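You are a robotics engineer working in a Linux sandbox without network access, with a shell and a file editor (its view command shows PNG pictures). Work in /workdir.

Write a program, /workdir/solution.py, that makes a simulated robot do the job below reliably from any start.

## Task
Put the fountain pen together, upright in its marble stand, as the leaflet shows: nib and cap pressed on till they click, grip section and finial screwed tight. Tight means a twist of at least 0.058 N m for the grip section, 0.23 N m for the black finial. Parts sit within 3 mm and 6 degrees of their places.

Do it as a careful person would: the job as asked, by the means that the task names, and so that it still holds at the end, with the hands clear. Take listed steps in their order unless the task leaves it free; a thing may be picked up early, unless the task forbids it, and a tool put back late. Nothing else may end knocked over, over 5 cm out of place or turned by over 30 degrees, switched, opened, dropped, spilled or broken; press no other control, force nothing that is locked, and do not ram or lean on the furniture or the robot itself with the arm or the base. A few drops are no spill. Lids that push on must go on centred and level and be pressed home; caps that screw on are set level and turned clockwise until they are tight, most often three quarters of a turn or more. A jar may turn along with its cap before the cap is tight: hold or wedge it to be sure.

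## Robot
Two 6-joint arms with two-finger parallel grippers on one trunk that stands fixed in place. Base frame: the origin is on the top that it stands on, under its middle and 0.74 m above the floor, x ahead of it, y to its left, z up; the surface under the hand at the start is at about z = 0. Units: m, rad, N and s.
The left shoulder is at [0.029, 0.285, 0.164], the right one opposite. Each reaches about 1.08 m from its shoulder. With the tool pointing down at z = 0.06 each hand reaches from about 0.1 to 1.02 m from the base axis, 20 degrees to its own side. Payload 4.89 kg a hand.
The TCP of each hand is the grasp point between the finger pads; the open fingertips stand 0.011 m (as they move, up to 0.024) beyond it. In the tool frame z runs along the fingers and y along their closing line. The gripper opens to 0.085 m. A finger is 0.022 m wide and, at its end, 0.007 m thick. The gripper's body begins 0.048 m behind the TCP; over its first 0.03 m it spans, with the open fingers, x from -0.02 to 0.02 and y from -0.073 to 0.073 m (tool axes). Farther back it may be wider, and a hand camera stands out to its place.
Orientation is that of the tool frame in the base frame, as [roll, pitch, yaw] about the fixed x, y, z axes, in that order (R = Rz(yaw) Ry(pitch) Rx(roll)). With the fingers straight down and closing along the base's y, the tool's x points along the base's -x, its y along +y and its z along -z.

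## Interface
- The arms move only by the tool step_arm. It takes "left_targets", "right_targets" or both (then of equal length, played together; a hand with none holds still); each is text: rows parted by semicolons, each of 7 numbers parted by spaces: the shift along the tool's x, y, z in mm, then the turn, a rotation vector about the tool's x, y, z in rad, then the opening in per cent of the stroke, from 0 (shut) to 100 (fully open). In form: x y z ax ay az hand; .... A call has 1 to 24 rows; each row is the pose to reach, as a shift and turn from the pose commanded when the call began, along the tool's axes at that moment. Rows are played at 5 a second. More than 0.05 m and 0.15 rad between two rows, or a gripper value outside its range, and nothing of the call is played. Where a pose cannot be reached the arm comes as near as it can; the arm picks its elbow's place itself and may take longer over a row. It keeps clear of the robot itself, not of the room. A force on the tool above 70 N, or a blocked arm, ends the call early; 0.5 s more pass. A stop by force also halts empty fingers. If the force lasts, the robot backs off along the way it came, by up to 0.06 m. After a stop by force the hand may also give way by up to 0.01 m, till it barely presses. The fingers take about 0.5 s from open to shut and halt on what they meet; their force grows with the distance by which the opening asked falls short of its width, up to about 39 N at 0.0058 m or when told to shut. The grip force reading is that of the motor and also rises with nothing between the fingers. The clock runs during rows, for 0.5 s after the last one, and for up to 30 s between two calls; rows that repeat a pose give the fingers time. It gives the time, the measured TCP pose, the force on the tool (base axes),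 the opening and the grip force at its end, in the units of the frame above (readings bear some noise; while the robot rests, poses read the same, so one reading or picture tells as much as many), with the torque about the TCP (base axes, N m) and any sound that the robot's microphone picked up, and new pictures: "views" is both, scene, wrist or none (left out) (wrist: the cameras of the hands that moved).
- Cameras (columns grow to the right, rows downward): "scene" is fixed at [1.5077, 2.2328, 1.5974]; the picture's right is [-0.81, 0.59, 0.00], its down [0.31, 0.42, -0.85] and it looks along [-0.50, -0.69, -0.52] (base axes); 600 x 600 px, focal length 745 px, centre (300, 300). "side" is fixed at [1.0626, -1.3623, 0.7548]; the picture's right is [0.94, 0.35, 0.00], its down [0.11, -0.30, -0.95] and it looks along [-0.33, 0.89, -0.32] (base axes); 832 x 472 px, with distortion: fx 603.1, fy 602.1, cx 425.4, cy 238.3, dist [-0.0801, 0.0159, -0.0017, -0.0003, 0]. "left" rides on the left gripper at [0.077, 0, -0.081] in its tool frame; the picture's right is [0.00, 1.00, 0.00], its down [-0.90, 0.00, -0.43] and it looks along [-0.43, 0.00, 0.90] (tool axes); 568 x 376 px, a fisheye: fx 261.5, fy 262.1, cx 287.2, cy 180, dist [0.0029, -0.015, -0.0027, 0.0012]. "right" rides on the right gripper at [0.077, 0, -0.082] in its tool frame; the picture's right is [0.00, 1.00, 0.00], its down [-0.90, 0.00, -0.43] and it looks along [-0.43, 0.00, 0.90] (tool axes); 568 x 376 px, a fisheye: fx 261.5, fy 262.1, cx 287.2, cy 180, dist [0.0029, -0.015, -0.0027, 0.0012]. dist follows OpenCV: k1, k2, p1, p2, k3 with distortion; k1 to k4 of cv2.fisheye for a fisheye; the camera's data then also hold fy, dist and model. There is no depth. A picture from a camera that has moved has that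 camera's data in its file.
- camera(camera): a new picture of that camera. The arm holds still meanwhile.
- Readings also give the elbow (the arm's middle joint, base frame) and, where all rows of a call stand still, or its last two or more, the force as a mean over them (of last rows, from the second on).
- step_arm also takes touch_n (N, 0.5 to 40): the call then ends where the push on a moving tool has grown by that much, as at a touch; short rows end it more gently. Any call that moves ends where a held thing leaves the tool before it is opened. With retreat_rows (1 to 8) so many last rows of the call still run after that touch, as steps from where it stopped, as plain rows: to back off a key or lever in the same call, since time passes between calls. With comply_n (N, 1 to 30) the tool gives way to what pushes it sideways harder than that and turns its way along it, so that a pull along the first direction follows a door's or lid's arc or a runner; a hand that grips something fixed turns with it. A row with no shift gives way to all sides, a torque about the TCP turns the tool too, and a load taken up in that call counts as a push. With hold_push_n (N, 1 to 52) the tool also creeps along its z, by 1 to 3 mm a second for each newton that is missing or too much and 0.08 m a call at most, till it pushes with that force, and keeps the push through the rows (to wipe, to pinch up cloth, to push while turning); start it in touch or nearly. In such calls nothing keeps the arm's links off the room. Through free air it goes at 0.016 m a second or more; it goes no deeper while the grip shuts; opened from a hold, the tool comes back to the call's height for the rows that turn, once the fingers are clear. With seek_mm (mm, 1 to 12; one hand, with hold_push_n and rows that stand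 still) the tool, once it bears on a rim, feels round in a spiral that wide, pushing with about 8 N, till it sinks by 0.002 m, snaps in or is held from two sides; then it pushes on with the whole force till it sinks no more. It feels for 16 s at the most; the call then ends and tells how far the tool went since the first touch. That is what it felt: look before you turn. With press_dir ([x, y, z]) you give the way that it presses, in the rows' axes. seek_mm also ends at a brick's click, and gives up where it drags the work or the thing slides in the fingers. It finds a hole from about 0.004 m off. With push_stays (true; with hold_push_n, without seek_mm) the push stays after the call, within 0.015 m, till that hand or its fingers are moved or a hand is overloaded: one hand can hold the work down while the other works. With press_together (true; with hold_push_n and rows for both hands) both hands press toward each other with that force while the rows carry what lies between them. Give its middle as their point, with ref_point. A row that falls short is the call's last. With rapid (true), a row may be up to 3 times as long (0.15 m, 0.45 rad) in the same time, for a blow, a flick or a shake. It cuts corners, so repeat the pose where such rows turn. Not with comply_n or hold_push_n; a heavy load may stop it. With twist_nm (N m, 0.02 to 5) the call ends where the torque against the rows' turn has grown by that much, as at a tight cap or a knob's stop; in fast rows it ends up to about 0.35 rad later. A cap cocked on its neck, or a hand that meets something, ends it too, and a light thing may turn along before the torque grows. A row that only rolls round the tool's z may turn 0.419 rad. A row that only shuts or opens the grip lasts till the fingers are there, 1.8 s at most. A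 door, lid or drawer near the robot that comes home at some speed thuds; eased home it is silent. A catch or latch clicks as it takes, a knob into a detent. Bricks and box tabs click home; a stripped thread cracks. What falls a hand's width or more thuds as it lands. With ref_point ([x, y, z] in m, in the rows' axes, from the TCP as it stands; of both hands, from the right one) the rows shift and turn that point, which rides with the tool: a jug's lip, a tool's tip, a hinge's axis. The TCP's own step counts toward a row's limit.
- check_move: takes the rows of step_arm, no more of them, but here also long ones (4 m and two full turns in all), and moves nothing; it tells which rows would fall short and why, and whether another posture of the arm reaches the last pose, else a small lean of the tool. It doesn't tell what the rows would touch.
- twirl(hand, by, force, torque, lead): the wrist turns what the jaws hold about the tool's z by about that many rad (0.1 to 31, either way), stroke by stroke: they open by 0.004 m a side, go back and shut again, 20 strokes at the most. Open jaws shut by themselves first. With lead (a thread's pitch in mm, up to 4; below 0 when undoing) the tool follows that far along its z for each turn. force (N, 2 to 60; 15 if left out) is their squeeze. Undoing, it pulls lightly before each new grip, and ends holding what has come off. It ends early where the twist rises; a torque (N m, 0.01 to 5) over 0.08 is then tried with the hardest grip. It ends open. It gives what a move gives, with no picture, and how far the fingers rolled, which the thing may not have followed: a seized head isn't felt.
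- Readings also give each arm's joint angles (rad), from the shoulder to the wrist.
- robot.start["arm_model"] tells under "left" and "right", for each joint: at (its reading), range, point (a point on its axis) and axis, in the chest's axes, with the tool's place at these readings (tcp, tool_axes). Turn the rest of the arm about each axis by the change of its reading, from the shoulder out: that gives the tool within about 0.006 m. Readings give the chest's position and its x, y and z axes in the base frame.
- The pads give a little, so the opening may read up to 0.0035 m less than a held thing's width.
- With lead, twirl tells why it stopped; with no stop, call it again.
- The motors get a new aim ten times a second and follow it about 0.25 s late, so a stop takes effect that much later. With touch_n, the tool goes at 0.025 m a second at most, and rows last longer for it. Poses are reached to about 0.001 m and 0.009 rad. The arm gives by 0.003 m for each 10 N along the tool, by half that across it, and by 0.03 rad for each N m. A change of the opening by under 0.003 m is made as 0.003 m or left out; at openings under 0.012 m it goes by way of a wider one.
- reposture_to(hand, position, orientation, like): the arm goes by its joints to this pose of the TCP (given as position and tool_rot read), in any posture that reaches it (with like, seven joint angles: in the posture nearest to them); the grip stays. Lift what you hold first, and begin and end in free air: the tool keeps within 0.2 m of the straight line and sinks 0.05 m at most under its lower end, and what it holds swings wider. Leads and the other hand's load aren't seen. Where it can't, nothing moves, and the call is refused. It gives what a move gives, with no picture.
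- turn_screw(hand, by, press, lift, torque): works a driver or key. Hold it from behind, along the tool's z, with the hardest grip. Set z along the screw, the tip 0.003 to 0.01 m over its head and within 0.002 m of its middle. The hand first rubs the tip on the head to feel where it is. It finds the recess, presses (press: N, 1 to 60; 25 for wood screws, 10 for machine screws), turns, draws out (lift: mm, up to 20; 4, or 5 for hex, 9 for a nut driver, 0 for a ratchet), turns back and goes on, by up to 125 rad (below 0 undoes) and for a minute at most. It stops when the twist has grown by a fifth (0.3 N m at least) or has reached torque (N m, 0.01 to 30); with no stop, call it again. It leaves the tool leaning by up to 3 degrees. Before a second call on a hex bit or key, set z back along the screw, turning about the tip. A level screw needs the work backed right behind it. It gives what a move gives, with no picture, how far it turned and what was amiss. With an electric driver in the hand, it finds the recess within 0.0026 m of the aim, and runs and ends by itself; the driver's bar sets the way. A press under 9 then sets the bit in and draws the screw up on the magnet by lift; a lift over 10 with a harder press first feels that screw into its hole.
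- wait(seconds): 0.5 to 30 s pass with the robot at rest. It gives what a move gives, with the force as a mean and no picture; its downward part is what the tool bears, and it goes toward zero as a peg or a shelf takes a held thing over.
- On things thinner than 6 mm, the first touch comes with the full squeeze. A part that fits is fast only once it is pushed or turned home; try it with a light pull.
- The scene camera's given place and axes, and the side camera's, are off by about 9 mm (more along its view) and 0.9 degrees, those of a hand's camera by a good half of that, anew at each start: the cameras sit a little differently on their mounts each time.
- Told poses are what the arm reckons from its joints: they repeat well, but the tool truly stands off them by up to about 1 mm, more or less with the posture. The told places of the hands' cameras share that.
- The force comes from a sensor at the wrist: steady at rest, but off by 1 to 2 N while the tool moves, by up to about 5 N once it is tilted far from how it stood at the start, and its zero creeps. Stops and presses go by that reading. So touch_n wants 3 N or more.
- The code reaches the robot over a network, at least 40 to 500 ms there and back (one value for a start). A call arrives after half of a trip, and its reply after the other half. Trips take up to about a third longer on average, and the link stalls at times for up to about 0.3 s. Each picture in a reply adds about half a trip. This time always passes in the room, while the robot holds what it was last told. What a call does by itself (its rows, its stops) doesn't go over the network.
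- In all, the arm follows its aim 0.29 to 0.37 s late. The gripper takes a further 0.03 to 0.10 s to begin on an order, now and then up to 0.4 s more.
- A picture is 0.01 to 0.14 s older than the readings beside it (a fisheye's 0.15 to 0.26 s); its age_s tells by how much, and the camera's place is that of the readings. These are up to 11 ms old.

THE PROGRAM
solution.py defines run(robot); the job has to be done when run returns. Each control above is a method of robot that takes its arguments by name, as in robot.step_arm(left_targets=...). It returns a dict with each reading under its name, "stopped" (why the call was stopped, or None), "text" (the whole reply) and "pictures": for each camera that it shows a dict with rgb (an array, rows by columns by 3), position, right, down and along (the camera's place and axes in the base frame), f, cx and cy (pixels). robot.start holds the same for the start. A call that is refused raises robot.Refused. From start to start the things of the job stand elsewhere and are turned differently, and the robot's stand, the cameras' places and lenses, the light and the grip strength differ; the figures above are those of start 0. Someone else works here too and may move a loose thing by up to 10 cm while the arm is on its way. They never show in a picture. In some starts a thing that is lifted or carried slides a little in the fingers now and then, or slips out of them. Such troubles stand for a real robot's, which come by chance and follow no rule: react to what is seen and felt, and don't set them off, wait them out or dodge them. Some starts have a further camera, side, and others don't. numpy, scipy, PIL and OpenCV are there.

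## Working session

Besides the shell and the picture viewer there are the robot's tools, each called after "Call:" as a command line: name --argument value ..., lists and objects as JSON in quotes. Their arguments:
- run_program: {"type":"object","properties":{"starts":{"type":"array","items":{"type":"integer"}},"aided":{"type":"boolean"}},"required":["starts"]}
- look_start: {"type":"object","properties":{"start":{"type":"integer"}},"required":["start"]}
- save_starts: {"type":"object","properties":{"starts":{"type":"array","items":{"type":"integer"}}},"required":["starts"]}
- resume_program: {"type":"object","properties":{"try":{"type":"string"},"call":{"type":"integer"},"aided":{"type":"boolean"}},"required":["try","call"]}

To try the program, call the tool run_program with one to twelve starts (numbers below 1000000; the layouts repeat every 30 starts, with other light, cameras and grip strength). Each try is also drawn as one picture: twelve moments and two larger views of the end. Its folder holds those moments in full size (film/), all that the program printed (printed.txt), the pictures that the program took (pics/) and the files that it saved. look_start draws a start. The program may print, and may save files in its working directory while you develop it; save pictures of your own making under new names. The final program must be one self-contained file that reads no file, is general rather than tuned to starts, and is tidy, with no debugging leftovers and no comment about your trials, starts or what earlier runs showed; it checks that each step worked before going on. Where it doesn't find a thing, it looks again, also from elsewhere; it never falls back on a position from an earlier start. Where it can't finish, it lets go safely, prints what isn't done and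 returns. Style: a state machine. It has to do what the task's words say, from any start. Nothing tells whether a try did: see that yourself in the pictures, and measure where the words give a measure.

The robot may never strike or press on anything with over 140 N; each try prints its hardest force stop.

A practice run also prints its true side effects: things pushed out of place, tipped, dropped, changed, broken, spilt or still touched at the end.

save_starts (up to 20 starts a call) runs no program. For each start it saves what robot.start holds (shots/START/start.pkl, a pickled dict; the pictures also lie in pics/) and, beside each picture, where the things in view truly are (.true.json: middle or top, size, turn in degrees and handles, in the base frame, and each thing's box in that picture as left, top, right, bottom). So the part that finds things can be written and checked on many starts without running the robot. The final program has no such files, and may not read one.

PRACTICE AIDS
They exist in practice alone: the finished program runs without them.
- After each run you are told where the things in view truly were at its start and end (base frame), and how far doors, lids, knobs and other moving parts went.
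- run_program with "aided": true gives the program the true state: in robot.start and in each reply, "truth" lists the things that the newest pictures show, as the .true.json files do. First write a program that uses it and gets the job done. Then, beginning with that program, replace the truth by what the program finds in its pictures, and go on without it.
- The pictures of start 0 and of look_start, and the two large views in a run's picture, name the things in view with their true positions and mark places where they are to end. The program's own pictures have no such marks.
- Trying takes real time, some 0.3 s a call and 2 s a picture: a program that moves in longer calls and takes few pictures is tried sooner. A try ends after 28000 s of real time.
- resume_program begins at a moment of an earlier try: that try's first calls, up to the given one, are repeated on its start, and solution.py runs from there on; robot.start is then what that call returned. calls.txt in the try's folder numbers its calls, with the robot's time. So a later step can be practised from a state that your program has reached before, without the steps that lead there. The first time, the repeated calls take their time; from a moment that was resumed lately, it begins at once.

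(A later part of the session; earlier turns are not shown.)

```bash
cd /workdir; ls; ls src dev; wc -l src/*.py
```

```text
dev
pics
runs
shots
solution.py
src
start0
tmp
truth.txt
dev:
__pycache__
base.py
build.py
c1.py
c10.py
c11.py
c12.py
c13.py
c14.py
c15.py
c2.py
c3.py
c4.py
c5.py
c6.py
c7.py
c8.py
c9.py
drv.py
e1.py
exp.py
f1.py
g1.py
g2.py
g3.py
g4.py
g5.py
kin.py
lib.py
n1.py
n2.py
off.py
sv.py
t1.py
t2.py
t3.py
v1.py
v2.py
v3.py
v4.py
v5.py
v6.py
vdev.py
view.py

src:
s00_head.py
s10_shape.py
s20_things.py
s30_view.py
s40_arm.py
s50_rig.py
s60_plan.py
s70_find.py
s75_pen.py
s80_grasp.py
  108 src/s00_head.py
  143 src/s10_shape.py
  130 src/s20_things.py
  213 src/s30_view.py
  140 src/s40_arm.py
   98 src/s50_rig.py
  147 src/s60_plan.py
  230 src/s70_find.py
   42 src/s75_pen.py
  241 src/s80_grasp.py
 1492 total
```

```bash
cd /workdir; cat src/s00_head.py src/s10_shape.py src/s20_things.py
```

```text
import collections
import dataclasses
import enum
import functools
import itertools

import cv2
import numpy as np
from scipy.spatial.transform import Rotation

MM = 0.001
EX, EY, EZ = np.eye(3)
HANDS = ("left", "right")
OTHER = {"left": "right", "right": "left"}
SIDE = {"left": 1, "right": -1}


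# ---------------------------------------------------------------------------
# Poses, as 4 x 4 matrices
# ---------------------------------------------------------------------------

def unit(v):
    return v / np.linalg.norm(v, axis=-1, keepdims=True)


def rot(vector):
    return cv2.Rodrigues(np.array(vector, float))[0]


def rotvec(R):
    return Rotation.from_matrix(R[:3, :3]).as_rotvec()


def pose(p=(0, 0, 0), R=None):
    T = np.eye(4)
    T[:3, 3] = p
    if R is not None:
        T[:3, :3] = R
    return T


def turn(axis, degrees):
    return pose(R=rot(np.asarray(axis) * np.radians(degrees)))


def nudge(six):
    """The pose of a shift and a rotation vector."""
    return pose(six[:3], rot(six[3:]))


def inv(T):
    return pose(-T[:3, :3].T @ T[:3, 3], T[:3, :3].T)


def apply(T, points):
    return np.asarray(points) @ T[:3, :3].T + T[:3, 3]


def shifted(T, by):
    return pose(by) @ T


def axes(z, x):
    """Axes with the given z, and with x as near as can be to the given one."""
    z = unit(np.asarray(z, float))
    y = unit(np.cross(z, x))
    return np.column_stack([np.cross(y, z), y, z])


def heading(degrees):
    return np.array([np.cos(np.radians(degrees)), np.sin(np.radians(degrees)), 0.0])


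def azimuth_of(vector):
    return np.degrees(np.arctan2(vector[1], vector[0]))


def angle(a, b):
    return np.degrees(np.arctan2(np.linalg.norm(np.cross(a, b)), a @ b))


def ramp(value, zero, one):
    return np.clip((value - zero) / (one - zero), 0, 1)


def backed(T, by):
    return T @ pose(-by * EZ)


def aimed(azimuth, lean, spin=0.0):
    """Tool leaning from straight down toward an azimuth; at spin 0 its camera trails."""
    down = pose(R=np.diag([-1.0, 1.0, -1.0]))
    return turn(EZ, azimuth) @ turn(EY, -lean) @ down @ turn(EZ, spin)


def grid(*ranges):
    """All combinations of some values, one to a row."""
    return np.stack(np.meshgrid(*ranges, indexing="ij"), -1).reshape(-1, len(ranges))


def about(point, six):
    """A shift, and a turn about a point."""
    return pose(point) @ nudge(six) @ pose(-np.asarray(point))


def blend(A, B, t):
    """The pose a share t of the way from A to B."""
    return pose(A[:3, 3] + t * (B[:3, 3] - A[:3, 3]), A[:3, :3] @ rot(t * rotvec(inv(A) @ B)))


# ---------------------------------------------------------------------------
# Shapes: turned profiles and boxes, each face with its material
# ---------------------------------------------------------------------------

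VOID, MAT, GOLD, TEAL, BLACK, WOOD, BLUE, WHITE, PAD, DIM = range(10)
# Colours relative to the mat's.  Nothing is assumed about VOID; DIM faces give no edges.
COLOURS = np.array([[1, 1, 1], [1, 1, 1], [1.4, 1.0, 0.2], [0.15, 0.85, 0.7], [0.2, 0.18, 0.18],
                    [1.5, 1.05, 0.62], [0.2, 0.2, 0.7], [1.7, 1.5, 1.3], [0.2, 0.17, 0.15], [1, 1, 1]])
BOX_EDGES = [(axis, np.roll([0, a, b], axis)) for axis in range(3) for a in (-1, 1) for b in (-1, 1)]


class Shape:
    """profile: (radius, height, material up to the next point) about z.
    boxes: (x0, x1, y0, y1, z0, z1, material).  All in millimetres.
    extras: further (shape, pose) pairs; these poses may also squash.
    shell: only the half of the profile toward x is there, and it is dark inside."""

    def __init__(self, profile=(), boxes=(), extras=(), shell=False):
        self.shell = shell
        profile = np.array(profile, float).reshape(-1, 3)
        boxes = np.array(boxes, float).reshape(-1, 7)
        self.rz = profile[:, :2] * MM
        self.ring_material = profile[:-1, 2].astype(int)
        self.low = np.minimum(boxes[:, 0:6:2], boxes[:, 1:6:2]) * MM
        self.high = np.maximum(boxes[:, 0:6:2], boxes[:, 1:6:2]) * MM
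        self.box_material = boxes[:, 6].astype(int)
        self.extras = [(shape, T, np.linalg.inv(T)) for shape, T in extras]
        r, z = self.rz.T
        corners = np.vstack([np.c_[r, r, z], np.c_[-r, -r, z], self.low, self.high]
                            + [apply(T, shape.bounds) for shape, T in extras])
        self.bounds = np.array([corners.min(0), corners.max(0)])
        self.middle = self.bounds.mean(0)
        self.reach = np.linalg.norm(self.bounds[1] - self.middle)

    def drums(self):
        """(middle height, radius, half height) of drums that cover what is turned."""
        drums = [((z0 + z1) / 2, max(r0, r1), (z1 - z0) / 2) for (r0, z0), (r1, z1) in zip(self.rz, self.rz[1:]) if z1 > z0]
        return drums + [drum for shape, _, _ in self.extras for drum in shape.drums()]

    def boxes(self):
        return list(zip((self.low + self.high) / 2, (self.high - self.low) / 2))

    def balls(self):
        """Bare points on the shape, for when it is carried."""
        points = [(r * np.cos(phi), r * np.sin(phi), z + end * half) for z, r, half in self.drums()
                  for end in (-1, 1) for phi in np.arange(6) * np.pi / 3]
        points += [middle + half * [1, side, end] for middle, half in self.boxes() for side in (-1, 1) for end in (-1, 0)]
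        return np.c_[points, np.zeros(len(points))]

    def skin(self):
        """Points all over the shape, two millimetres apart or so."""
        points = [r * heading(phi) + z * EZ for a, b in zip(self.rz, self.rz[1:])
                  for r, z in np.linspace(a, b, int(np.linalg.norm(b - a) / 0.002) + 2) for phi in range(0, 360, 15)]
        points += [point for low, high in zip(self.low, self.high)
                   for point in grid(*[np.linspace(a, b, int((b - a) / 0.002) + 2) for a, b in zip(low, high)])]
        return np.vstack([points] + [apply(T, shape.skin()) for shape, T, _ in self.extras])

    def cast(self, eye, rays):
        """Distance to the first face that each ray meets, and that face's material."""
        hits, materials = [], []
        if len(self.rz):
            r0, z0 = self.rz[:-1].T
            dr, dz = np.diff(self.rz, axis=0).T
            k = dz * r0 + dr * (eye[2] - z0)
            up = rays[:, 2:]
            a = dz ** 2 * (rays[:, :2] ** 2).sum(1, keepdims=True) - dr ** 2 * up ** 2
            b = dz ** 2 * (rays[:, :2] @ eye[:2])[:, None] - dr * up * k
            c = dz ** 2 * (eye[:2] @ eye[:2]) - k ** 2
            root = np.sqrt(np.maximum(b * b - a * c, 0))
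            length = np.hypot(dr, dz)
            for sign in (-1, 1):
                t = (sign * root - b) / np.where(np.abs(a) < 1e-20, 1e-20, a)
                r = np.hypot(eye[0] + t * rays[:, :1], eye[1] + t * rays[:, 1:2]) - r0
                z = eye[2] + t * up - z0
                share = (r * dr + z * dz) / length ** 2
                on = (t > 0) & (share >= 0) & (share <= 1) & (np.abs(r * dz - z * dr) < 1e-6 * length)
                if self.shell:
                    on &= eye[0] + t * rays[:, :1] > 0
                hits.append(np.where(on, t, np.inf))
                materials.append(np.where(self.shell and sign > 0, BLACK, self.ring_material))
        if len(self.low):
            step = np.where(np.abs(rays) < 1e-12, 1e-12, rays)[:, None]
            t0, t1 = (self.low - eye) / step, (self.high - eye) / step
            enter, leave = np.minimum(t0, t1).max(2), np.maximum(t0, t1).min(2)
            hits.append(np.where((enter < leave) & (enter > 0), enter, np.inf))
            materials.append(self.box_material)
        hits = np.hstack(hits)
        depth, material = hits.min(1), np.concatenate(materials)[hits.argmin(1)]
        for shape, _, into in self.extras:
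            t, m = shape.cast(apply(into, eye), rays @ into[:3, :3].T)
            depth, material = np.minimum(t, depth), np.where(t < depth, m, material)
        return depth, material

    def outline(self, eye, gap):
        """Points about a gap apart on all rims, flanks and box edges, with their tangents."""
        points, tangents = [np.zeros((0, 3))], [np.zeros((0, 3))]

        def line(a, b):
            length = np.linalg.norm(b - a)
            n = min(int(length / gap + 0.5), 30)
            points.append(a + np.outer((np.arange(n) + 0.5) / max(n, 1), b - a))
            tangents.append(np.tile((b - a) / length, (n, 1)))

        for r, z in self.rz[self.rz[:, 0] > 0]:
            phi = np.linspace(0, 2 * np.pi, int(np.clip(2 * np.pi * r / gap, 8, 72)), endpoint=False)
            points.append(np.c_[r * np.cos(phi), r * np.sin(phi), np.full(len(phi), z)])
            tangents.append(np.c_[-np.sin(phi), np.cos(phi), 0 * phi])
        for (r0, z0), (r1, z1) in zip(self.rz[:-1], self.rz[1:]):
            if z1 <= z0:
                continue
            cosine = (r0 + (r1 - r0) / (z1 - z0) * (eye[2] - z0)) / (np.hypot(*eye[:2]) + 1e-9)
            for sign in (-1, 1) if abs(cosine) < 1 else ():
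                side = heading(np.degrees(np.arctan2(eye[1], eye[0]) + sign * np.arccos(cosine)))
                line(r0 * side + z0 * EZ, r1 * side + z1 * EZ)
            for side in (EY, -EY) if self.shell else ():
                line(r0 * side + z0 * EZ, r1 * side + z1 * EZ)
        for low, high, material in zip(self.low, self.high, self.box_material):
            for axis, signs in BOX_EDGES if material != DIM else ():
                start = np.where(signs > 0, high, low)
                line(start, np.where(np.arange(3) == axis, high, start))
        for shape, T, into in self.extras:
            more, directions = shape.outline(apply(into, eye), gap)
            points.append(apply(T, more))
            tangents.append(directions @ T[:3, :3].T)
        return np.vstack(points), np.vstack(tangents)


def trace(bodies, eye, rays):
    """Depth, material and index of the (shape, pose) body that each ray meets first."""
    depth = np.full(len(rays), np.inf)
    material = np.full(len(rays), VOID)
    owner = np.full(len(rays), -1)
    for index, (shape, T) in enumerate(bodies):
        to_middle = apply(T, shape.middle) - eye
        near = np.flatnonzero(to_middle @ to_middle - (rays @ to_middle) ** 2 < shape.reach ** 2)
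        if len(near):
            t, m = shape.cast(apply(inv(T), eye), rays[near] @ T[:3, :3])
            closer = t < depth[near]
            near = near[closer]
            depth[near], material[near], owner[near] = t[closer], m[closer], index
    return depth, material, owner


# ---------------------------------------------------------------------------
# The things.  Parts have z along the pen, from their lower end.  The board's
# frame lies on the mat under the stand's socket, with x toward its front.
# ---------------------------------------------------------------------------

def turned(*steps, bore=0.0, floor=0.0):
    """A profile from (radius, top, material) steps; a bore goes down to a floor, or through."""
    profile, z = [(bore if floor == 0 else 0, 0, steps[0][2])], 0
    for r, top, material in steps:
        profile += [(r, z, material), (r, top, material)]
        z = top
    profile.append((bore, z, material))
    if bore:
        profile += [(bore, floor, material), (0, floor, material)] if floor else [(bore, 0, material)]
    return [point for point, following in zip(profile, profile[1:] + [()]) if point[:2] != following[:2]]


def peg(x, y, *steps):
    return Shape(turned(*[(r, top, WOOD) for r, top in steps])), pose([x * MM, y * MM, 0])


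def squashed(profile, scale, offset, shell=False):
    """A turned profile, flattened along x and set off the axis."""
    T = pose([offset * MM, 0, 0])
    T[0, 0] = scale
    return Shape(profile, shell=shell), T


MAT_TOP = 0.009
SHEET = Shape(boxes=[(-170, 190, -380, 380, -9, 0, MAT)])
MARBLE = Shape(boxes=[(-39.5, 39.5, -49.45, 49.45, 0, 22, WHITE)])
SOCKET = Shape([(11.9, 22, GOLD), (11.9, 51.8, GOLD), (8.4, 51.8, GOLD), (8.4, 26, GOLD), (0, 26, GOLD)])
PEGS = [peg(90, -120, (16, 25)), peg(90, -200, (11.6, 26)), peg(-10, -120, (8.5, 12), (5.5, 18)),
        peg(-10, -200, (11, 3), (3.5, 9)), peg(-10, 120, (6.9, 45), (2, 50)), peg(-10, 200, (6.9, 7), (2.5, 14)),
        peg(90, 120, (11, 3), (4.8, 15)), peg(90, 200, (13, 3), (6.7, 23))]
STAND = [(SOCKET, pose()), (MARBLE, pose())]
# What the arms keep clear of besides: the top, the mat, the leaflet and the counter (pose, half sizes, margin).
SURROUNDINGS = [(pose([0, 0, -0.05 - MAT_TOP]), (0.8, 1.2, 0.05), 0.0), (pose([0.01, 0, -0.05]), (0.18, 0.38, 0.05), 0.0),
                (pose([-0.168, 0, -MAT_TOP]) @ turn(EY, -30) @ pose([0, 0, 0.153]), (0.002, 0.21, 0.153), 0.002),
                (pose([-0.4, 0.93, 0.1]), (0.6, 0.3, 0.11), 0.015)]


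@dataclasses.dataclass(eq=False)
class Part:
    """A part of the pen.  Lengths are given in millimetres; heights on the pen count from the mat."""

    name: str
    shape: Shape
    width: float            # between the jaws
    zone: tuple             # the stretch of its length that the pads may bear on
    lows: tuple             # the heights from which the pads may cover it; the first is for a hand from above
    leans: tuple            # angles between its axis and a tool that is to put it on
    entry: float            # the height of its foot where it first may touch the pen
    release: float          # the height of its foot where the hand lets go, if it doesn't touch sooner
    seat: float             # the height of its foot in its place
    rests: list             # the ways in which it can lie about
    holder: tuple = None    # where it stands at first, if it has such a place
    front: bool = False     # whether its x has to face the front
    pushes: tuple = ()      # for a click fit: the forces to try, one after the other
    thread: float = 0.0     # for a screw fit: the length of the thread,
    torques: tuple = ()     # and the twists to try for, down to the least that will do

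    def __post_init__(self):
        for length in ("width", "zone", "lows", "entry", "release", "seat", "thread"):
            setattr(self, length, MM * np.array(getattr(self, length)))
        self.holder = None if self.holder is None else pose(np.array(self.holder) * MM)
        self.length = self.shape.bounds[1, 2]

    def middle(self, T):
        return apply(T, self.shape.middle)


def lying(radius, roll=0.0, rise=0.0):
    return pose([0, 0, radius * MM * np.cos(np.radians(rise))]) @ turn(EY, 90 - rise) @ turn(EZ, roll)


def inverted(length):
    return pose([0, 0, length * MM]) @ turn(EY, 180)


BARREL = Part(
    "barrel", Shape([(0, 0, TEAL), (7.3, 0, TEAL), (7.7, 1, TEAL), (7.7, 65.6, TEAL), (6.05, 65.6, GOLD),
                     (6.05, 77, GOLD), (5, 79, GOLD), (4.4, 79, GOLD), (4.4, 12, GOLD), (0, 12, GOLD)]),
    width=15.6, zone=(30, 65), lows=(48, 40), leans=(0, 15, 30, 45, 60, 75), entry=52, release=25.5, seat=26,
    rests=[lying(7.8), pose()], holder=(90, -120, 4))
CARTRIDGE = Part(
    "ink cartridge", Shape([(0, 0, BLUE), (3.45, 0, BLUE), (3.45, 65.3, WHITE), (2.4, 68, WHITE), (2.4, 73, WHITE),
                            (0, 73, WHITE)]),
    width=7, zone=(30, 65), lows=(57,), leans=(0, 15, 30, 45, 60, 90), entry=105, release=54, seat=38,
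    rests=[lying(3.5)], holder=(90, -200, 4))
BAND = Part(
    "gold band", Shape(turned((9.55, 6, GOLD), bore=6.8)),
    width=19.4, zone=(0, 6), lows=(1.5, 0, -2), leans=(0, 15, 30, 45, 60), entry=111, release=93.5, seat=92,
    rests=[pose(), lying(9.7)], holder=(-10, -120, 12))
GRIP = Part(
    "grip section", Shape([(0, 0, BLACK), (7.45, 0, BLACK), (7.4, 8, BLACK), (6.95, 15, BLACK), (6.5, 22, BLACK),
                           (7.4, 26.7, BLACK), (7.1, 28, BLACK), (0, 28, BLACK)]),
    width=14.8, zone=(0, 12), lows=(4, 1), leans=(0, 45, 60, 75, 90), entry=111, release=101.3, seat=98,
    rests=[lying(7.4), pose(), inverted(28)], thread=4, torques=(0.16, 0.1))
NIB = Part(
    "gold nib", Shape([(0, 0, BLACK), (2.2, 0, BLACK), (2.8, 1, BLACK), (2.8, 9, BLACK), (4.9, 9, BLACK),
                       (4.9, 17.8, BLACK), (0, 17.8, BLACK)],
                      extras=[squashed([(3.45, 17.8, GOLD), (4.15, 25.8, GOLD), (2.05, 33, GOLD), (0.2, 38.7, GOLD)],
                                       0.83, 0.55, shell=True),
                              squashed([(2.8, 17.8, BLACK), (1.7, 31, BLACK), (0, 31, BLACK)], 1.0, -0.4)]),
    width=9.8, zone=(9, 17.8), lows=(9.5,), leans=(0, 45, 55, 90), entry=126, release=121.8, seat=117,
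    rests=[lying(4.8, roll) for roll in (103, -103, 0, 180)], front=True, pushes=(13, 20, 28))
CAP = Part(
    "cap", Shape([(0, 0, TEAL), (9.5, 0, TEAL), (9.5, 63.7, TEAL), (2.9, 63.7, GOLD), (2.9, 74.5, GOLD),
                  (2.2, 76, GOLD), (0, 76, GOLD)]),
    width=19, zone=(10, 63), lows=(40, 25), leans=(0, 45, 60, 75, 90), entry=128, release=98.5, seat=98,
    rests=[lying(9.5), pose()], pushes=(22, 32, 44))
CLIP = Part(
    "pocket clip", Shape(turned((9.6, 4.7, GOLD), bore=3.8),
                         boxes=[(9, 12.8, -2.4, 2.4, 1, 3.8, GOLD), (11.8, 12.9, -2.4, 2.4, -35, 1, GOLD),
                                (10.9, 13, -2.5, 2.5, -40, -35, GOLD)]),
    width=19.2, zone=(0, 4.7), lows=(1.2, -1.5), leans=(0, 45, 55, 70, 90), entry=174, release=167, seat=162,
    rests=[lying(9.6, 51), lying(9.6, -51), lying(9.6, 115, 17), lying(9.6, -115, 17), lying(9.6, 180, 27),
           inverted(4.7)], front=True)
FINIAL = Part(
    "black finial", Shape([(0, 0, BLACK), (8.9, 0, BLACK), (8.9, 10.5, BLACK), (7.8, 13.4, BLACK),
                           (5.4, 16.2, BLACK), (2.5, 17.7, BLACK), (0, 18, BLACK)]),
    width=17.8, zone=(0, 10.5), lows=(3, 0), leans=(0, 15, 30, 45, 60, 75, 90), entry=174, release=171.8, seat=166.8,
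    rests=[pose(), lying(8.9), inverted(18)], thread=6, torques=(0.33, 0.28, 0.25))
PARTS = [BARREL, CARTRIDGE, BAND, GRIP, NIB, CAP, CLIP, FINIAL]
# While a part is screwed on, the other hand holds this part, at one of these heights.
COUNTERHOLD = {GRIP: (BARREL, (0.073, 0.069)), FINIAL: (CAP, (0.11, 0.1085, 0.107))}
PITCH = 1 * MM
```

```bash
cd /workdir; cat src/s30_view.py src/s40_arm.py src/s50_rig.py
```

```text
# ---------------------------------------------------------------------------
# Pictures of the hand cameras, and fitting shapes to their edges
# ---------------------------------------------------------------------------

def likeness(image):
    """For each material, how much each pixel of a balanced picture looks like it."""
    r, g, b = cv2.GaussianBlur(image, (0, 0), 0.7).transpose(2, 0, 1) + 0.05
    light = (r + g + b) / 3
    maps = np.zeros((len(COLOURS), *light.shape), np.float32)
    maps[MAT] = ramp(np.abs(np.log(r / b)), 0.3, 0.15) * ramp(light, 0.45, 0.65) * ramp(light, 1.35, 1.15)
    streak = cv2.morphologyEx(np.minimum(b / g, 1), cv2.MORPH_BLACKHAT, np.ones((9, 9)))
    maps[GOLD] = np.maximum(ramp(b / g, 0.58, 0.38), ramp(streak, 0.12, 0.3)) * ramp(r / g, 0.85, 1.0)
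    maps[WOOD] = ramp(r / b, 1.3, 1.7)
    maps[TEAL] = ramp(r / g, 0.78, 0.55) * ramp(b / g, 1.3, 1.1)
    maps[BLACK] = ramp(np.maximum(np.maximum(r, g), b), 0.68, 0.42) * (1 - maps[TEAL])
    maps[BLUE] = ramp(b / g, 1.2, 1.5)
    maps[WHITE] = ramp(light, 1.15, 1.35) * ramp(b / r, 0.55, 0.7)
    return maps


class View:
    """One picture, with its lens, the camera's pose and how the hands stood."""

    def __init__(self, picture, hand, tools, widths):
        self.hand, self.tools, self.widths = hand, tools, widths
        self.rgb = np.asarray(picture["rgb"], np.float32)
        self.focal = np.array([picture["f"], picture.get("fy", picture["f"])])
        self.centre = np.array([picture["cx"], picture["cy"]])
        self.dist = np.asarray(picture["dist"], float)
        self.T = pose(picture["position"], axes(picture["along"], picture["right"]))
        self.image = self.maps = self.broad = None
        self.size = np.array(self.rgb.shape[1::-1])

    def bend(self, theta):
        s = theta * theta
        k = self.dist
        return theta * (1 + s * (k[0] + s * (k[1] + s * (k[2] + s * k[3]))))

    def pixel(self, local):
        r = np.hypot(local[..., 0], local[..., 1]) + 1e-12
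        return self.centre + self.focal * local[..., :2] * (self.bend(np.arctan2(r, local[..., 2])) / r)[..., None]

    def project(self, points):
        return self.pixel(apply(inv(self.T), points))

    def rays(self, pixels):
        xy = (pixels - self.centre) / self.focal
        r = np.hypot(xy[..., 0], xy[..., 1]) + 1e-12
        table = np.linspace(0, 1.4, 400)
        theta = np.interp(r, self.bend(table), table)
        local = np.concatenate([xy * (np.sin(theta) / r)[..., None], np.cos(theta)[..., None]], -1)
        return local @ self.T[:3, :3].T

    def shows(self, pixels, border=4):
        """Which pixels lie inside the picture and its image circle."""
        inside = ((pixels > border) & (pixels < self.size - 1 - border)).all(-1)
        return inside & (np.linalg.norm(pixels - self.centre, axis=-1) < 0.49 * self.size[0] - border)

    def balance(self, points, grey=None):
        """Scale the colours so that the mat, on which most of some points lie, reads (1, 1, 1).

        grey is the mat's colour in this camera's last picture; the new one is given back."""
        pixels = self.project(points)
        column, row = pixels[self.shows(pixels)].astype(int).T
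        rgb = cv2.blur(self.rgb, (3, 3))[row, column] + 1
        rgb = rgb[rgb[:, 1] > 45]
        chroma = np.log(rgb / rgb[:, 1:2])
        if grey is None:
            blueness = chroma[:, 2] - chroma[:, 0]
            like = blueness > np.percentile(blueness, 85) - 0.1 if len(rgb) else blueness > 0
        else:
            like = np.abs(chroma - np.log(grey / grey[1])).max(1) < 0.07
        if like.sum() > 40:
            grey = np.exp(np.median(chroma[like], axis=0)) * np.percentile(rgb[like, 1], 60)
        self.develop(np.full(3, 128.0) if grey is None else grey)
        return grey

    def develop(self, grey):
        self.image = (self.rgb / grey).astype(np.float32)
        self.maps = likeness(self.image)
        reach = 0.02 * self.focal[0] / max(self.T[2, 3], 0.1) / 4
        self.broad = np.array([cv2.GaussianBlur(cv2.resize(m, tuple(self.size // 4 + 1), interpolation=cv2.INTER_AREA),
                                                (0, 0), reach) for m in self.maps])

    def hands(self):
        return [(hand_shape(self.widths[hand]), self.tools[hand]) for hand in HANDS]

    def open_pixels(self, bodies):
        """Which pixels are inside the picture and show none of some bodies."""
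        coarse = np.dstack(np.meshgrid(np.arange(1.5, self.size[0], 4), np.arange(1.5, self.size[1], 4)))
        owner = trace(bodies, self.T[:3, 3], self.rays(coarse).reshape(-1, 3))[2].reshape(coarse.shape[:2])
        free = ((owner < 0) & self.shows(coarse)).astype(np.uint8)
        return cv2.erode(cv2.resize(free, tuple(self.size), interpolation=cv2.INTER_NEAREST), np.ones((3, 3))) > 0

    def sample(self, pixels):
        pixels = pixels.astype(np.float32)
        return cv2.remap(self.image, pixels[..., 0], pixels[..., 1], cv2.INTER_LINEAR,
                         borderMode=cv2.BORDER_REPLICATE)


def expected_edges(view, bodies, count):
    """The edges that the first so many bodies should show among all of them."""
    eye = view.T[:3, 3]
    owner, local, world, tangent = [], [], [], []
    for index, (shape, T) in enumerate(bodies[:count]):
        gap = 2.5 * max(np.linalg.norm(apply(T, shape.middle) - eye), 0.04) / view.focal[0]
        points, tangents = shape.outline(apply(inv(T), eye), gap)
        owner.append(np.full(len(points), index))
        local.append(points)
        world.append(apply(T, points))
        tangent.append(tangents @ T[:3, :3].T)
    owner, local, world, tangent = (np.concatenate(a) for a in (owner, local, world, tangent))
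    pixels = view.project(world)
    along = view.project(world + 1e-5 * tangent) - pixels
    normal = along[:, ::-1] * [1, -1] / (np.linalg.norm(along, axis=1, keepdims=True) + 1e-12)
    keep = view.shows(pixels)
    owner, local, world, pixels, normal = (a[keep] for a in (owner, local, world, pixels, normal))
    probes = pixels + np.array([-1.6, -0.08, 0.08, 1.6])[:, None, None] * normal
    depth, material, _ = (a.reshape(4, -1) for a in trace(bodies, eye, view.rays(probes).reshape(-1, 3)))
    in_front = np.abs(np.minimum(depth[1], depth[2]) - np.linalg.norm(world - eye, axis=1)) < 2.5 * MM
    contrast = np.abs(COLOURS[material[1]] - COLOURS[material[2]]).max(1) > 0.3
    contrast |= (material[1:3] == VOID).any(0) & (material[1] != material[2])
    keep = in_front & contrast & (material != DIM).all(0) & (material[0] == material[1]) & (material[2] == material[3])
    flip = depth[1] > depth[2]
    normal = np.where(flip[:, None], -normal, normal)
    inner, outer = np.where(flip, material[[2, 1]], material[[1, 2]])
    return tuple(a[keep] for a in (owner, local, pixels, normal, inner, outer))


def seek_edges(view, pixels, normal, inner, outer, span):
    """How far along its normal each edge is really found, and how clearly (0: not at all)."""
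    offsets = np.arange(-span - 2, span + 2.01, 0.5)
    across = pixels[:, None] + offsets[:, None] * normal[:, None]
    beside = 0.7 * (normal[:, ::-1] * [1, -1])[:, None]
    colours = (view.sample(across) + view.sample(across + beside) + view.sample(across - beside)) / 3
    a = COLOURS[inner]
    b = np.where((outer == VOID)[:, None], colours[:, -4:].mean(1), COLOURS[outer])
    spread = 0.03 * np.eye(3) + 0.1 * (a[:, :, None] * a[:, None] + b[:, :, None] * b[:, None])
    weights = np.linalg.solve(spread, (a - b)[..., None])[..., 0]
    contrast = (weights * (a - b)).sum(1)
    level = ((colours - b[:, None]) * weights[:, None]).sum(2) / (contrast[:, None] + 1e-6)
    fall = (level[:, :-4] + level[:, 1:-3] - level[:, 3:-1] - level[:, 4:]) / 2
    offsets = offsets[2:-2]
    before, here, after = fall[:, :-2], fall[:, 1:-1], fall[:, 2:]
    merit = np.where((here >= before) & (here > after), here, 0) * np.exp(-0.5 * (offsets[1:-1] / (span + 1)) ** 2)
    rows, best = np.arange(len(pixels)), merit.argmax(1)
    before, here, after = before[rows, best], here[rows, best], after[rows, best]
    found = offsets[1:-1][best] + 0.25 * (before - after) / np.minimum(before - 2 * here + after, -1e-6)
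    clear = (merit[rows, best] > 0.08) & (contrast > 1.0) & view.shows(pixels + found[:, None] * normal, 2)
    return np.where(clear, found, 0), np.where(clear, np.minimum(here / 0.3, 1), 0)


class Fit:
    """Fits parameters so that the edges of a model lie on those in some pictures.

    model(x) gives for each view the camera's pose, the bodies to fit and those that are only
    in the way or behind.  x starts at zero; sigma is how far each entry is likely to be off.
    """

    def __init__(self, views, model, sigma, spans=(6, 4, 2.5, 2, 2)):
        self.views, self.model = views, model
        sigma = np.asarray(sigma, float)
        self.x = np.zeros(len(sigma))
        for span in spans:
            self.match(span)
            base = self.residuals(self.x)
            J = np.column_stack([(self.residuals(self.x + 1e-3 * s * e) - base) / 1e-3
                                 for s, e in zip(sigma, np.eye(len(sigma)))])
            step, error = np.zeros(len(sigma)), base
            for scale in np.geomspace(span, 0.2 * span, 6):
                w = self.weight / (1 + (error / scale) ** 2) ** 2
                H = J.T @ (w[:, None] * J) + np.eye(len(sigma))
                step = -np.linalg.solve(H, J.T @ (w * base) + self.x / sigma)
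                error = base + J @ step
            self.x = self.x + step * sigma
        self.error = error
        self.spread = np.sqrt(np.diag(np.linalg.inv(H))) * sigma
        self.agrees = np.exp(-(error / 0.9) ** 2) * (self.weight > 0)

    def match(self, span):
        self.edges, weight = [], []
        for view, (camera, fitted, rest) in zip(self.views, self.model(self.x)):
            kept, view.T = view.T, camera
            owner, local, pixels, normal, inner, outer = expected_edges(view, fitted + rest, len(fitted))
            found = clear = np.zeros(0)
            if len(owner):
                found, clear = seek_edges(view, pixels, normal, inner, outer, span)
            view.T = kept
            self.edges.append((owner, local, pixels + found[:, None] * normal, normal))
            weight.append(clear * np.where(outer == VOID, 0.5, 1.0))
        self.weight = np.concatenate(weight)
        self.owner = np.concatenate([edges[0] for edges in self.edges])
        self.seen_by = np.concatenate([np.full(len(e[0]), i) for i, e in enumerate(self.edges)])

    def residuals(self, x):
        out = []
        for view, (camera, fitted, _), (owner, local, target, normal) in zip(self.views, self.model(x), self.edges):
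            T = (inv(camera) @ np.array([T for _, T in fitted]))[owner]
            pixels = view.pixel((T[:, :3, :3] @ local[..., None])[..., 0] + T[:, :3, 3])
            out.append(((pixels - target) * normal).sum(1))
        return np.concatenate(out)

    def support(self, body=None, view=None):
        """The share of the expected edges that were found in place, and their number."""
        chosen = np.ones(len(self.owner), bool)
        if body is not None:
            chosen &= self.owner == body
        if view is not None:
            chosen &= self.seen_by == view
        found = self.agrees[chosen].sum()
        return found / max(chosen.sum(), 1), found


# ---------------------------------------------------------------------------
# The arms: joints, and room to move in
# ---------------------------------------------------------------------------

class Arm:
    """Joint model of an arm in its usual posture: elbow up, wrist not flipped."""

    UPPER, FORE, SHOULDER, ASIDE, WRIST, TOOL = 0.425, 0.392, 0.138, 0.134, 0.1, 0.242

    def __init__(self, start, hand):
        model = start["arm_model"][hand]
        self.mirror = np.array([1.0, -SIDE[hand], 1.0])
        self.base = (np.array(model["point"][0]) + start["chest position"]) * self.mirror
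        self.low, self.high = np.delete(np.array(model["range"]), 2, axis=0).T + [[0.06], [-0.06]]
        self.low[2], self.low[4], self.high[4] = 0.3, 0.3, np.pi - 0.3

    def forward(self, q):
        """The tool's pose, and the line through the middles of the links."""
        out, side = heading(np.degrees(q[0])), heading(np.degrees(q[0]) + 90)
        elbow = self.base + self.UPPER * (np.sin(q[1]) * out + np.cos(q[1]) * EZ)
        wrist = elbow + self.FORE * (np.sin(q[1] + q[2]) * out + np.cos(q[1] + q[2]) * EZ)
        dip = q[1] + q[2] - q[3]
        link = np.cos(dip) * out - np.sin(dip) * EZ
        centre = wrist + self.ASIDE * side + self.WRIST * link
        z = np.cos(q[4]) * side - np.sin(q[4]) * (np.sin(dip) * out + np.cos(dip) * EZ)
        x = -np.cos(q[5]) * link - np.sin(q[5]) * np.cross(z, link)
        chain = np.array([self.base + self.SHOULDER * side, elbow + self.SHOULDER * side, elbow, wrist,
                          wrist + self.ASIDE * side, wrist + self.ASIDE * side - 0.02 * link, centre,
                          centre - 0.02 * z, centre + 0.13 * z])
        return pose((centre + self.TOOL * z) * self.mirror, axes(z * self.mirror, x * self.mirror)), chain * self.mirror

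    def joints(self, T, strict=True):
        """Joint angles for a pose of the tool, or None; strictly, only inside their ranges."""
        x, z = T[:3, 0] * self.mirror, T[:3, 2] * self.mirror
        centre = T[:3, 3] * self.mirror - self.TOOL * z - self.base
        radius = np.hypot(*centre[:2])
        if radius < self.ASIDE + 0.05:
            return None
        pan = np.arctan2(centre[1], centre[0]) - np.arcsin(self.ASIDE / radius)
        out, side = heading(np.degrees(pan)), heading(np.degrees(pan) + 90)
        dip = np.arctan2(-z @ out, -z[2])
        link = np.cos(dip) * out - np.sin(dip) * EZ
        wrist = centre - self.WRIST * link
        ahead, up = wrist @ out, wrist[2]
        cosine = (ahead ** 2 + up ** 2 - self.UPPER ** 2 - self.FORE ** 2) / (2 * self.UPPER * self.FORE)
        if abs(cosine) > 1:
            return None
        elbow = np.arccos(cosine)
        lift = np.arctan2(ahead, up) - np.arctan2(self.FORE * np.sin(elbow), self.UPPER + self.FORE * cosine)
        q = np.array([pan, lift, elbow, (lift + elbow - dip + 1.33) % (2 * np.pi) - 1.33,
                      np.arccos(np.clip(z @ side, -1, 1)), np.arctan2(-x @ np.cross(z, link), -x @ link)])
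        return q if not strict or ((q > self.low) & (q < self.high)).all() else None


LINKS = [(0.054, 22), (0.064, 4), (0.046, 12), (0.048, 5), (0.048, 1), (0.046, 4), (0.046, 1), (0.046, 6)]
FOREARM = slice(28, 41)


def link_balls(chain):
    """Balls (x, y, z, radius) that cover an arm down to its gripper."""
    return np.vstack([np.c_[a + np.outer(np.arange(n + 1) / n, b - a), np.full(n + 1, radius)]
                      for a, b, (radius, n) in zip(chain, chain[1:], LINKS)])


def finger_tip(width):
    """How far beyond the TCP the fingers end at an opening."""
    return -0.0327 + np.sqrt(0.05715 ** 2 - (width / 2 - 0.0064) ** 2)


def hand_balls(width):
    """Balls that cover a gripper at an opening, in the tool's frame; its pads are bare points."""
    w, tip = width / 2 / MM, finger_tip(width) / MM
    knuckle = np.array([w + 29, tip - 46])
    elbow = np.array([63 + 0.05 * w, -58 - 0.52 * w])
    finger = [(x, w + y, tip - z, 0) for x in (-11, -5.5, 0, 5.5, 11) for y in (0, 7.5) for z in (0, 5, 11, 18, 27, 37)]
    finger += [(x, w + 10, tip - z, 4.5) for x in (-4, 4) for z in (9, 16, 23, 30)]
    finger += [(x, w + y, tip - 45, 8) for x in (-12, 0, 12) for y in (10, 24)]
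    finger += [(x, *(knuckle + t * (elbow - knuckle)), 8) for x in (-10, 10) for t in (0.25, 0.5, 0.75, 1)]
    finger += [(x, (w + 10) * (1 - t) + 14 * t, (tip - 45) * (1 - t) - 70 * t, 9) for x in (-12, 12) for t in (0.33, 0.66)]
    finger += [(0, 22, -70, 24), (0, 45, -72, 16)]
    body = [(0, 0, -100, 40), (-48, 0, -92, 21), (-48, 0, -112, 21), (52, 0, -104, 10), (66, 0, -98, 10), (83, 0, -92, 22)]
    finger = np.array(finger)
    return np.vstack([finger, finger * [1, -1, 1, 1], body]) * MM


@functools.lru_cache(maxsize=64)
def hand_shape(width):
    """A gripper as the cameras see it: only the inner faces of its pads give edges."""
    w, tip = width / 2 / MM + 0.08, finger_tip(width) / MM
    finger = [(-10.3, 10.3, w, w + 1.3, tip - 37.5, tip, PAD), (-10.31, 10.31, w + 1.3, w + 7.5, tip - 37.5, tip + 0.01, DIM),
              (-9, 9, w + 6, w + 17, tip - 42, tip - 2, DIM), (-22, 22, w - 1, w + 39, tip - 55, tip - 39, DIM),
              (-20, 20, 0, 75, -90, tip - 50, DIM)]
    mirrored = [(x0, x1, -y0, -y1, *rest) for x0, x1, y0, y1, *rest in finger]
    return Shape(boxes=finger + mirrored + [(-42, 42, -42, 42, -290, -50, DIM), (-70, 100, -20, 20, -125, -95, DIM)])


def placed(T, balls):
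    return np.c_[apply(T, balls[:, :3]), balls[:, 3]]


class Solids:
    """Boxes (pose, half sizes) and drums (pose, radius, half height), each with a margin to keep."""

    def __init__(self, boxes=(), drums=()):
        self.boxes, self.drums = list(boxes), list(drums)
        items = self.boxes + [(T, (r, r, half), margin) for T, r, half, margin in drums]
        frames = np.array([inv(T) for T, _, _ in items])
        self.R, self.p = frames[:, :3, :3], frames[:, :3, 3:]
        self.half = np.array([half for _, half, _ in items])[..., None]
        self.margin = np.array([margin for _, _, margin in items])[:, None]

    @classmethod
    def of(cls, bodies, boxes=()):
        """The solids that cover some (shape, pose) bodies, along with further boxes."""
        return cls([*boxes, *[(T @ pose(middle), half, 0.0) for shape, T in bodies for middle, half in shape.boxes()]],
                   [(T @ pose(z * EZ), r, half, 0.0) for shape, T in bodies for z, r, half in shape.drums()])

    def distances(self, points):
        """From each solid, less its margin, to each point."""
        d = np.abs(self.R @ points.T + self.p)
        drums = d[len(self.boxes):]
        drums[:, 0] = np.sqrt(drums[:, 0] ** 2 + drums[:, 1] ** 2)
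        drums[:, 1] = -1.0
        d -= self.half
        return np.sqrt((np.maximum(d, 0) ** 2).sum(1)) + np.minimum(d.max(1), 0) - self.margin

    def room(self, balls):
        return (self.distances(balls[:, :3]) - balls[:, 3]).min()

    def near(self, point, reach):
        close = self.distances(point[None])[:, 0] < reach
        return Solids(itertools.compress(self.boxes, close), list(itertools.compress(self.drums, close[len(self.boxes):])))


def room_between(a, b):
    """The least distance between two sets of balls."""
    square = (a[:, :3] ** 2).sum(1)[:, None] + (b[:, :3] ** 2).sum(1) - 2 * a[:, :3] @ b[:, :3].T
    return (np.sqrt(np.maximum(square, 0)) - a[:, 3:] - b[:, 3]).min()


# ---------------------------------------------------------------------------
# The robot: readings, rows and pictures
# ---------------------------------------------------------------------------

STROKE = 0.085
MOUNT = pose([0.077, 0, -0.081], axes([-0.4307, 0, 0.9025], EY))


class Trouble(Exception):
    """A step did not work."""


class Rig:
    def __init__(self, robot):
        self.robot = robot
        self.read = dict(robot.start)
        self.arms = {hand: Arm(robot.start, hand) for hand in HANDS}
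        self.offset = {hand: np.zeros(3) for hand in HANDS}
        self.mount = {hand: MOUNT for hand in HANDS}
        self.grey = {hand: None for hand in HANDS}
        self.opening = {hand: min(self.width(hand), STROKE) for hand in HANDS}
        self.heard = ""

    def call(self, name, **arguments):
        try:
            reply = getattr(self.robot, name)(**arguments)
        except self.robot.Refused as refusal:
            raise Trouble(f"{name} was refused: {refusal}") from None
        self.read.update(reply)
        self.heard += str(reply.get("heard") or "")
        return reply

    def tool(self, hand):
        R = Rotation.from_euler("xyz", self.read[hand + "_tool_rot"]).as_matrix()
        return pose(self.offset[hand] + self.read[hand + "_position"], R)

    def width(self, hand):
        return self.read[hand + "_grip_width"]

    def force(self, hand):
        return np.array(self.read[hand + "_contact_force"])

    def torque(self, hand):
        return np.array(self.read[hand + "_wrist_torque"])

    def rows(self, hand, steps, **options):
        """Play rows, each a pose in the tool's present frame."""
        share = 100 * np.clip(self.opening[hand] / STROKE, 0, 1)
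        text = ";".join("%.2f %.2f %.2f %.4f %.4f %.4f %.1f" % (*T[:3, 3] / MM, *rotvec(T), share) for T in steps)
        return self.call("step_arm", **{hand + "_targets": text}, **options)

    def play(self, hand, poses, **options):
        """Follow poses, one to a row, until a call is stopped; gives the last reply."""
        for first in range(0, len(poses), 22):
            here = inv(self.tool(hand))
            reply = self.rows(hand, [here @ T for T in poses[first:first + 22]], **options)
            if reply["stopped"]:
                break
        return reply

    def slide(self, hand, goal, step=0.012, **options):
        """Go straight to a pose, by rows of a given length."""
        here = self.tool(hand)
        way = inv(here) @ goal
        count = int(max(np.linalg.norm(way[:3, 3]) / step, np.linalg.norm(rotvec(way)) / 0.1)) + 1
        return self.play(hand, [blend(here, goal, (i + 1) / count) for i in range(count)], **options)

    def shift(self, hand, by, step=0.012, **options):
        """Move by a vector from the commanded pose, so that a settled aim is kept."""
        count = int(np.linalg.norm(by) / step) + 1
        for first in range(0, count, 24):
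            way = self.tool(hand)[:3, :3].T @ by / count
            reply = self.rows(hand, [pose(way * (i + 1)) for i in range(min(24, count - first))], **options)
            if reply["stopped"]:
                break
        return reply

    def settle(self, hand, goal, point, within=0.00025, tries=7):
        """Bring a point of the tool over where a goal has it.  Small steps only take along with a
        larger one, so the tool bobs up and down meanwhile."""
        for attempt in range(tries):
            self.slide(hand, shifted(goal, 0.002 * (attempt % 2) * EZ))
            miss = apply(self.tool(hand), point) - apply(goal, point)
            if np.linalg.norm(miss[:2]) < within + 0.00004 * attempt:
                break

    def jaws(self, hand, opening):
        self.opening[hand] = opening
        return self.rows(hand, [pose()] * 2)

    def look(self, hand, mat_points):
        picture = self.call("camera", camera=hand)["pictures"][hand]
        view = View(picture, hand, {h: self.tool(h) for h in HANDS}, {h: self.width(h) for h in HANDS})
        view.T = view.tools[hand] @ self.mount[hand]
        self.grey[hand] = view.balance(mat_points, self.grey[hand])
        return view
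```

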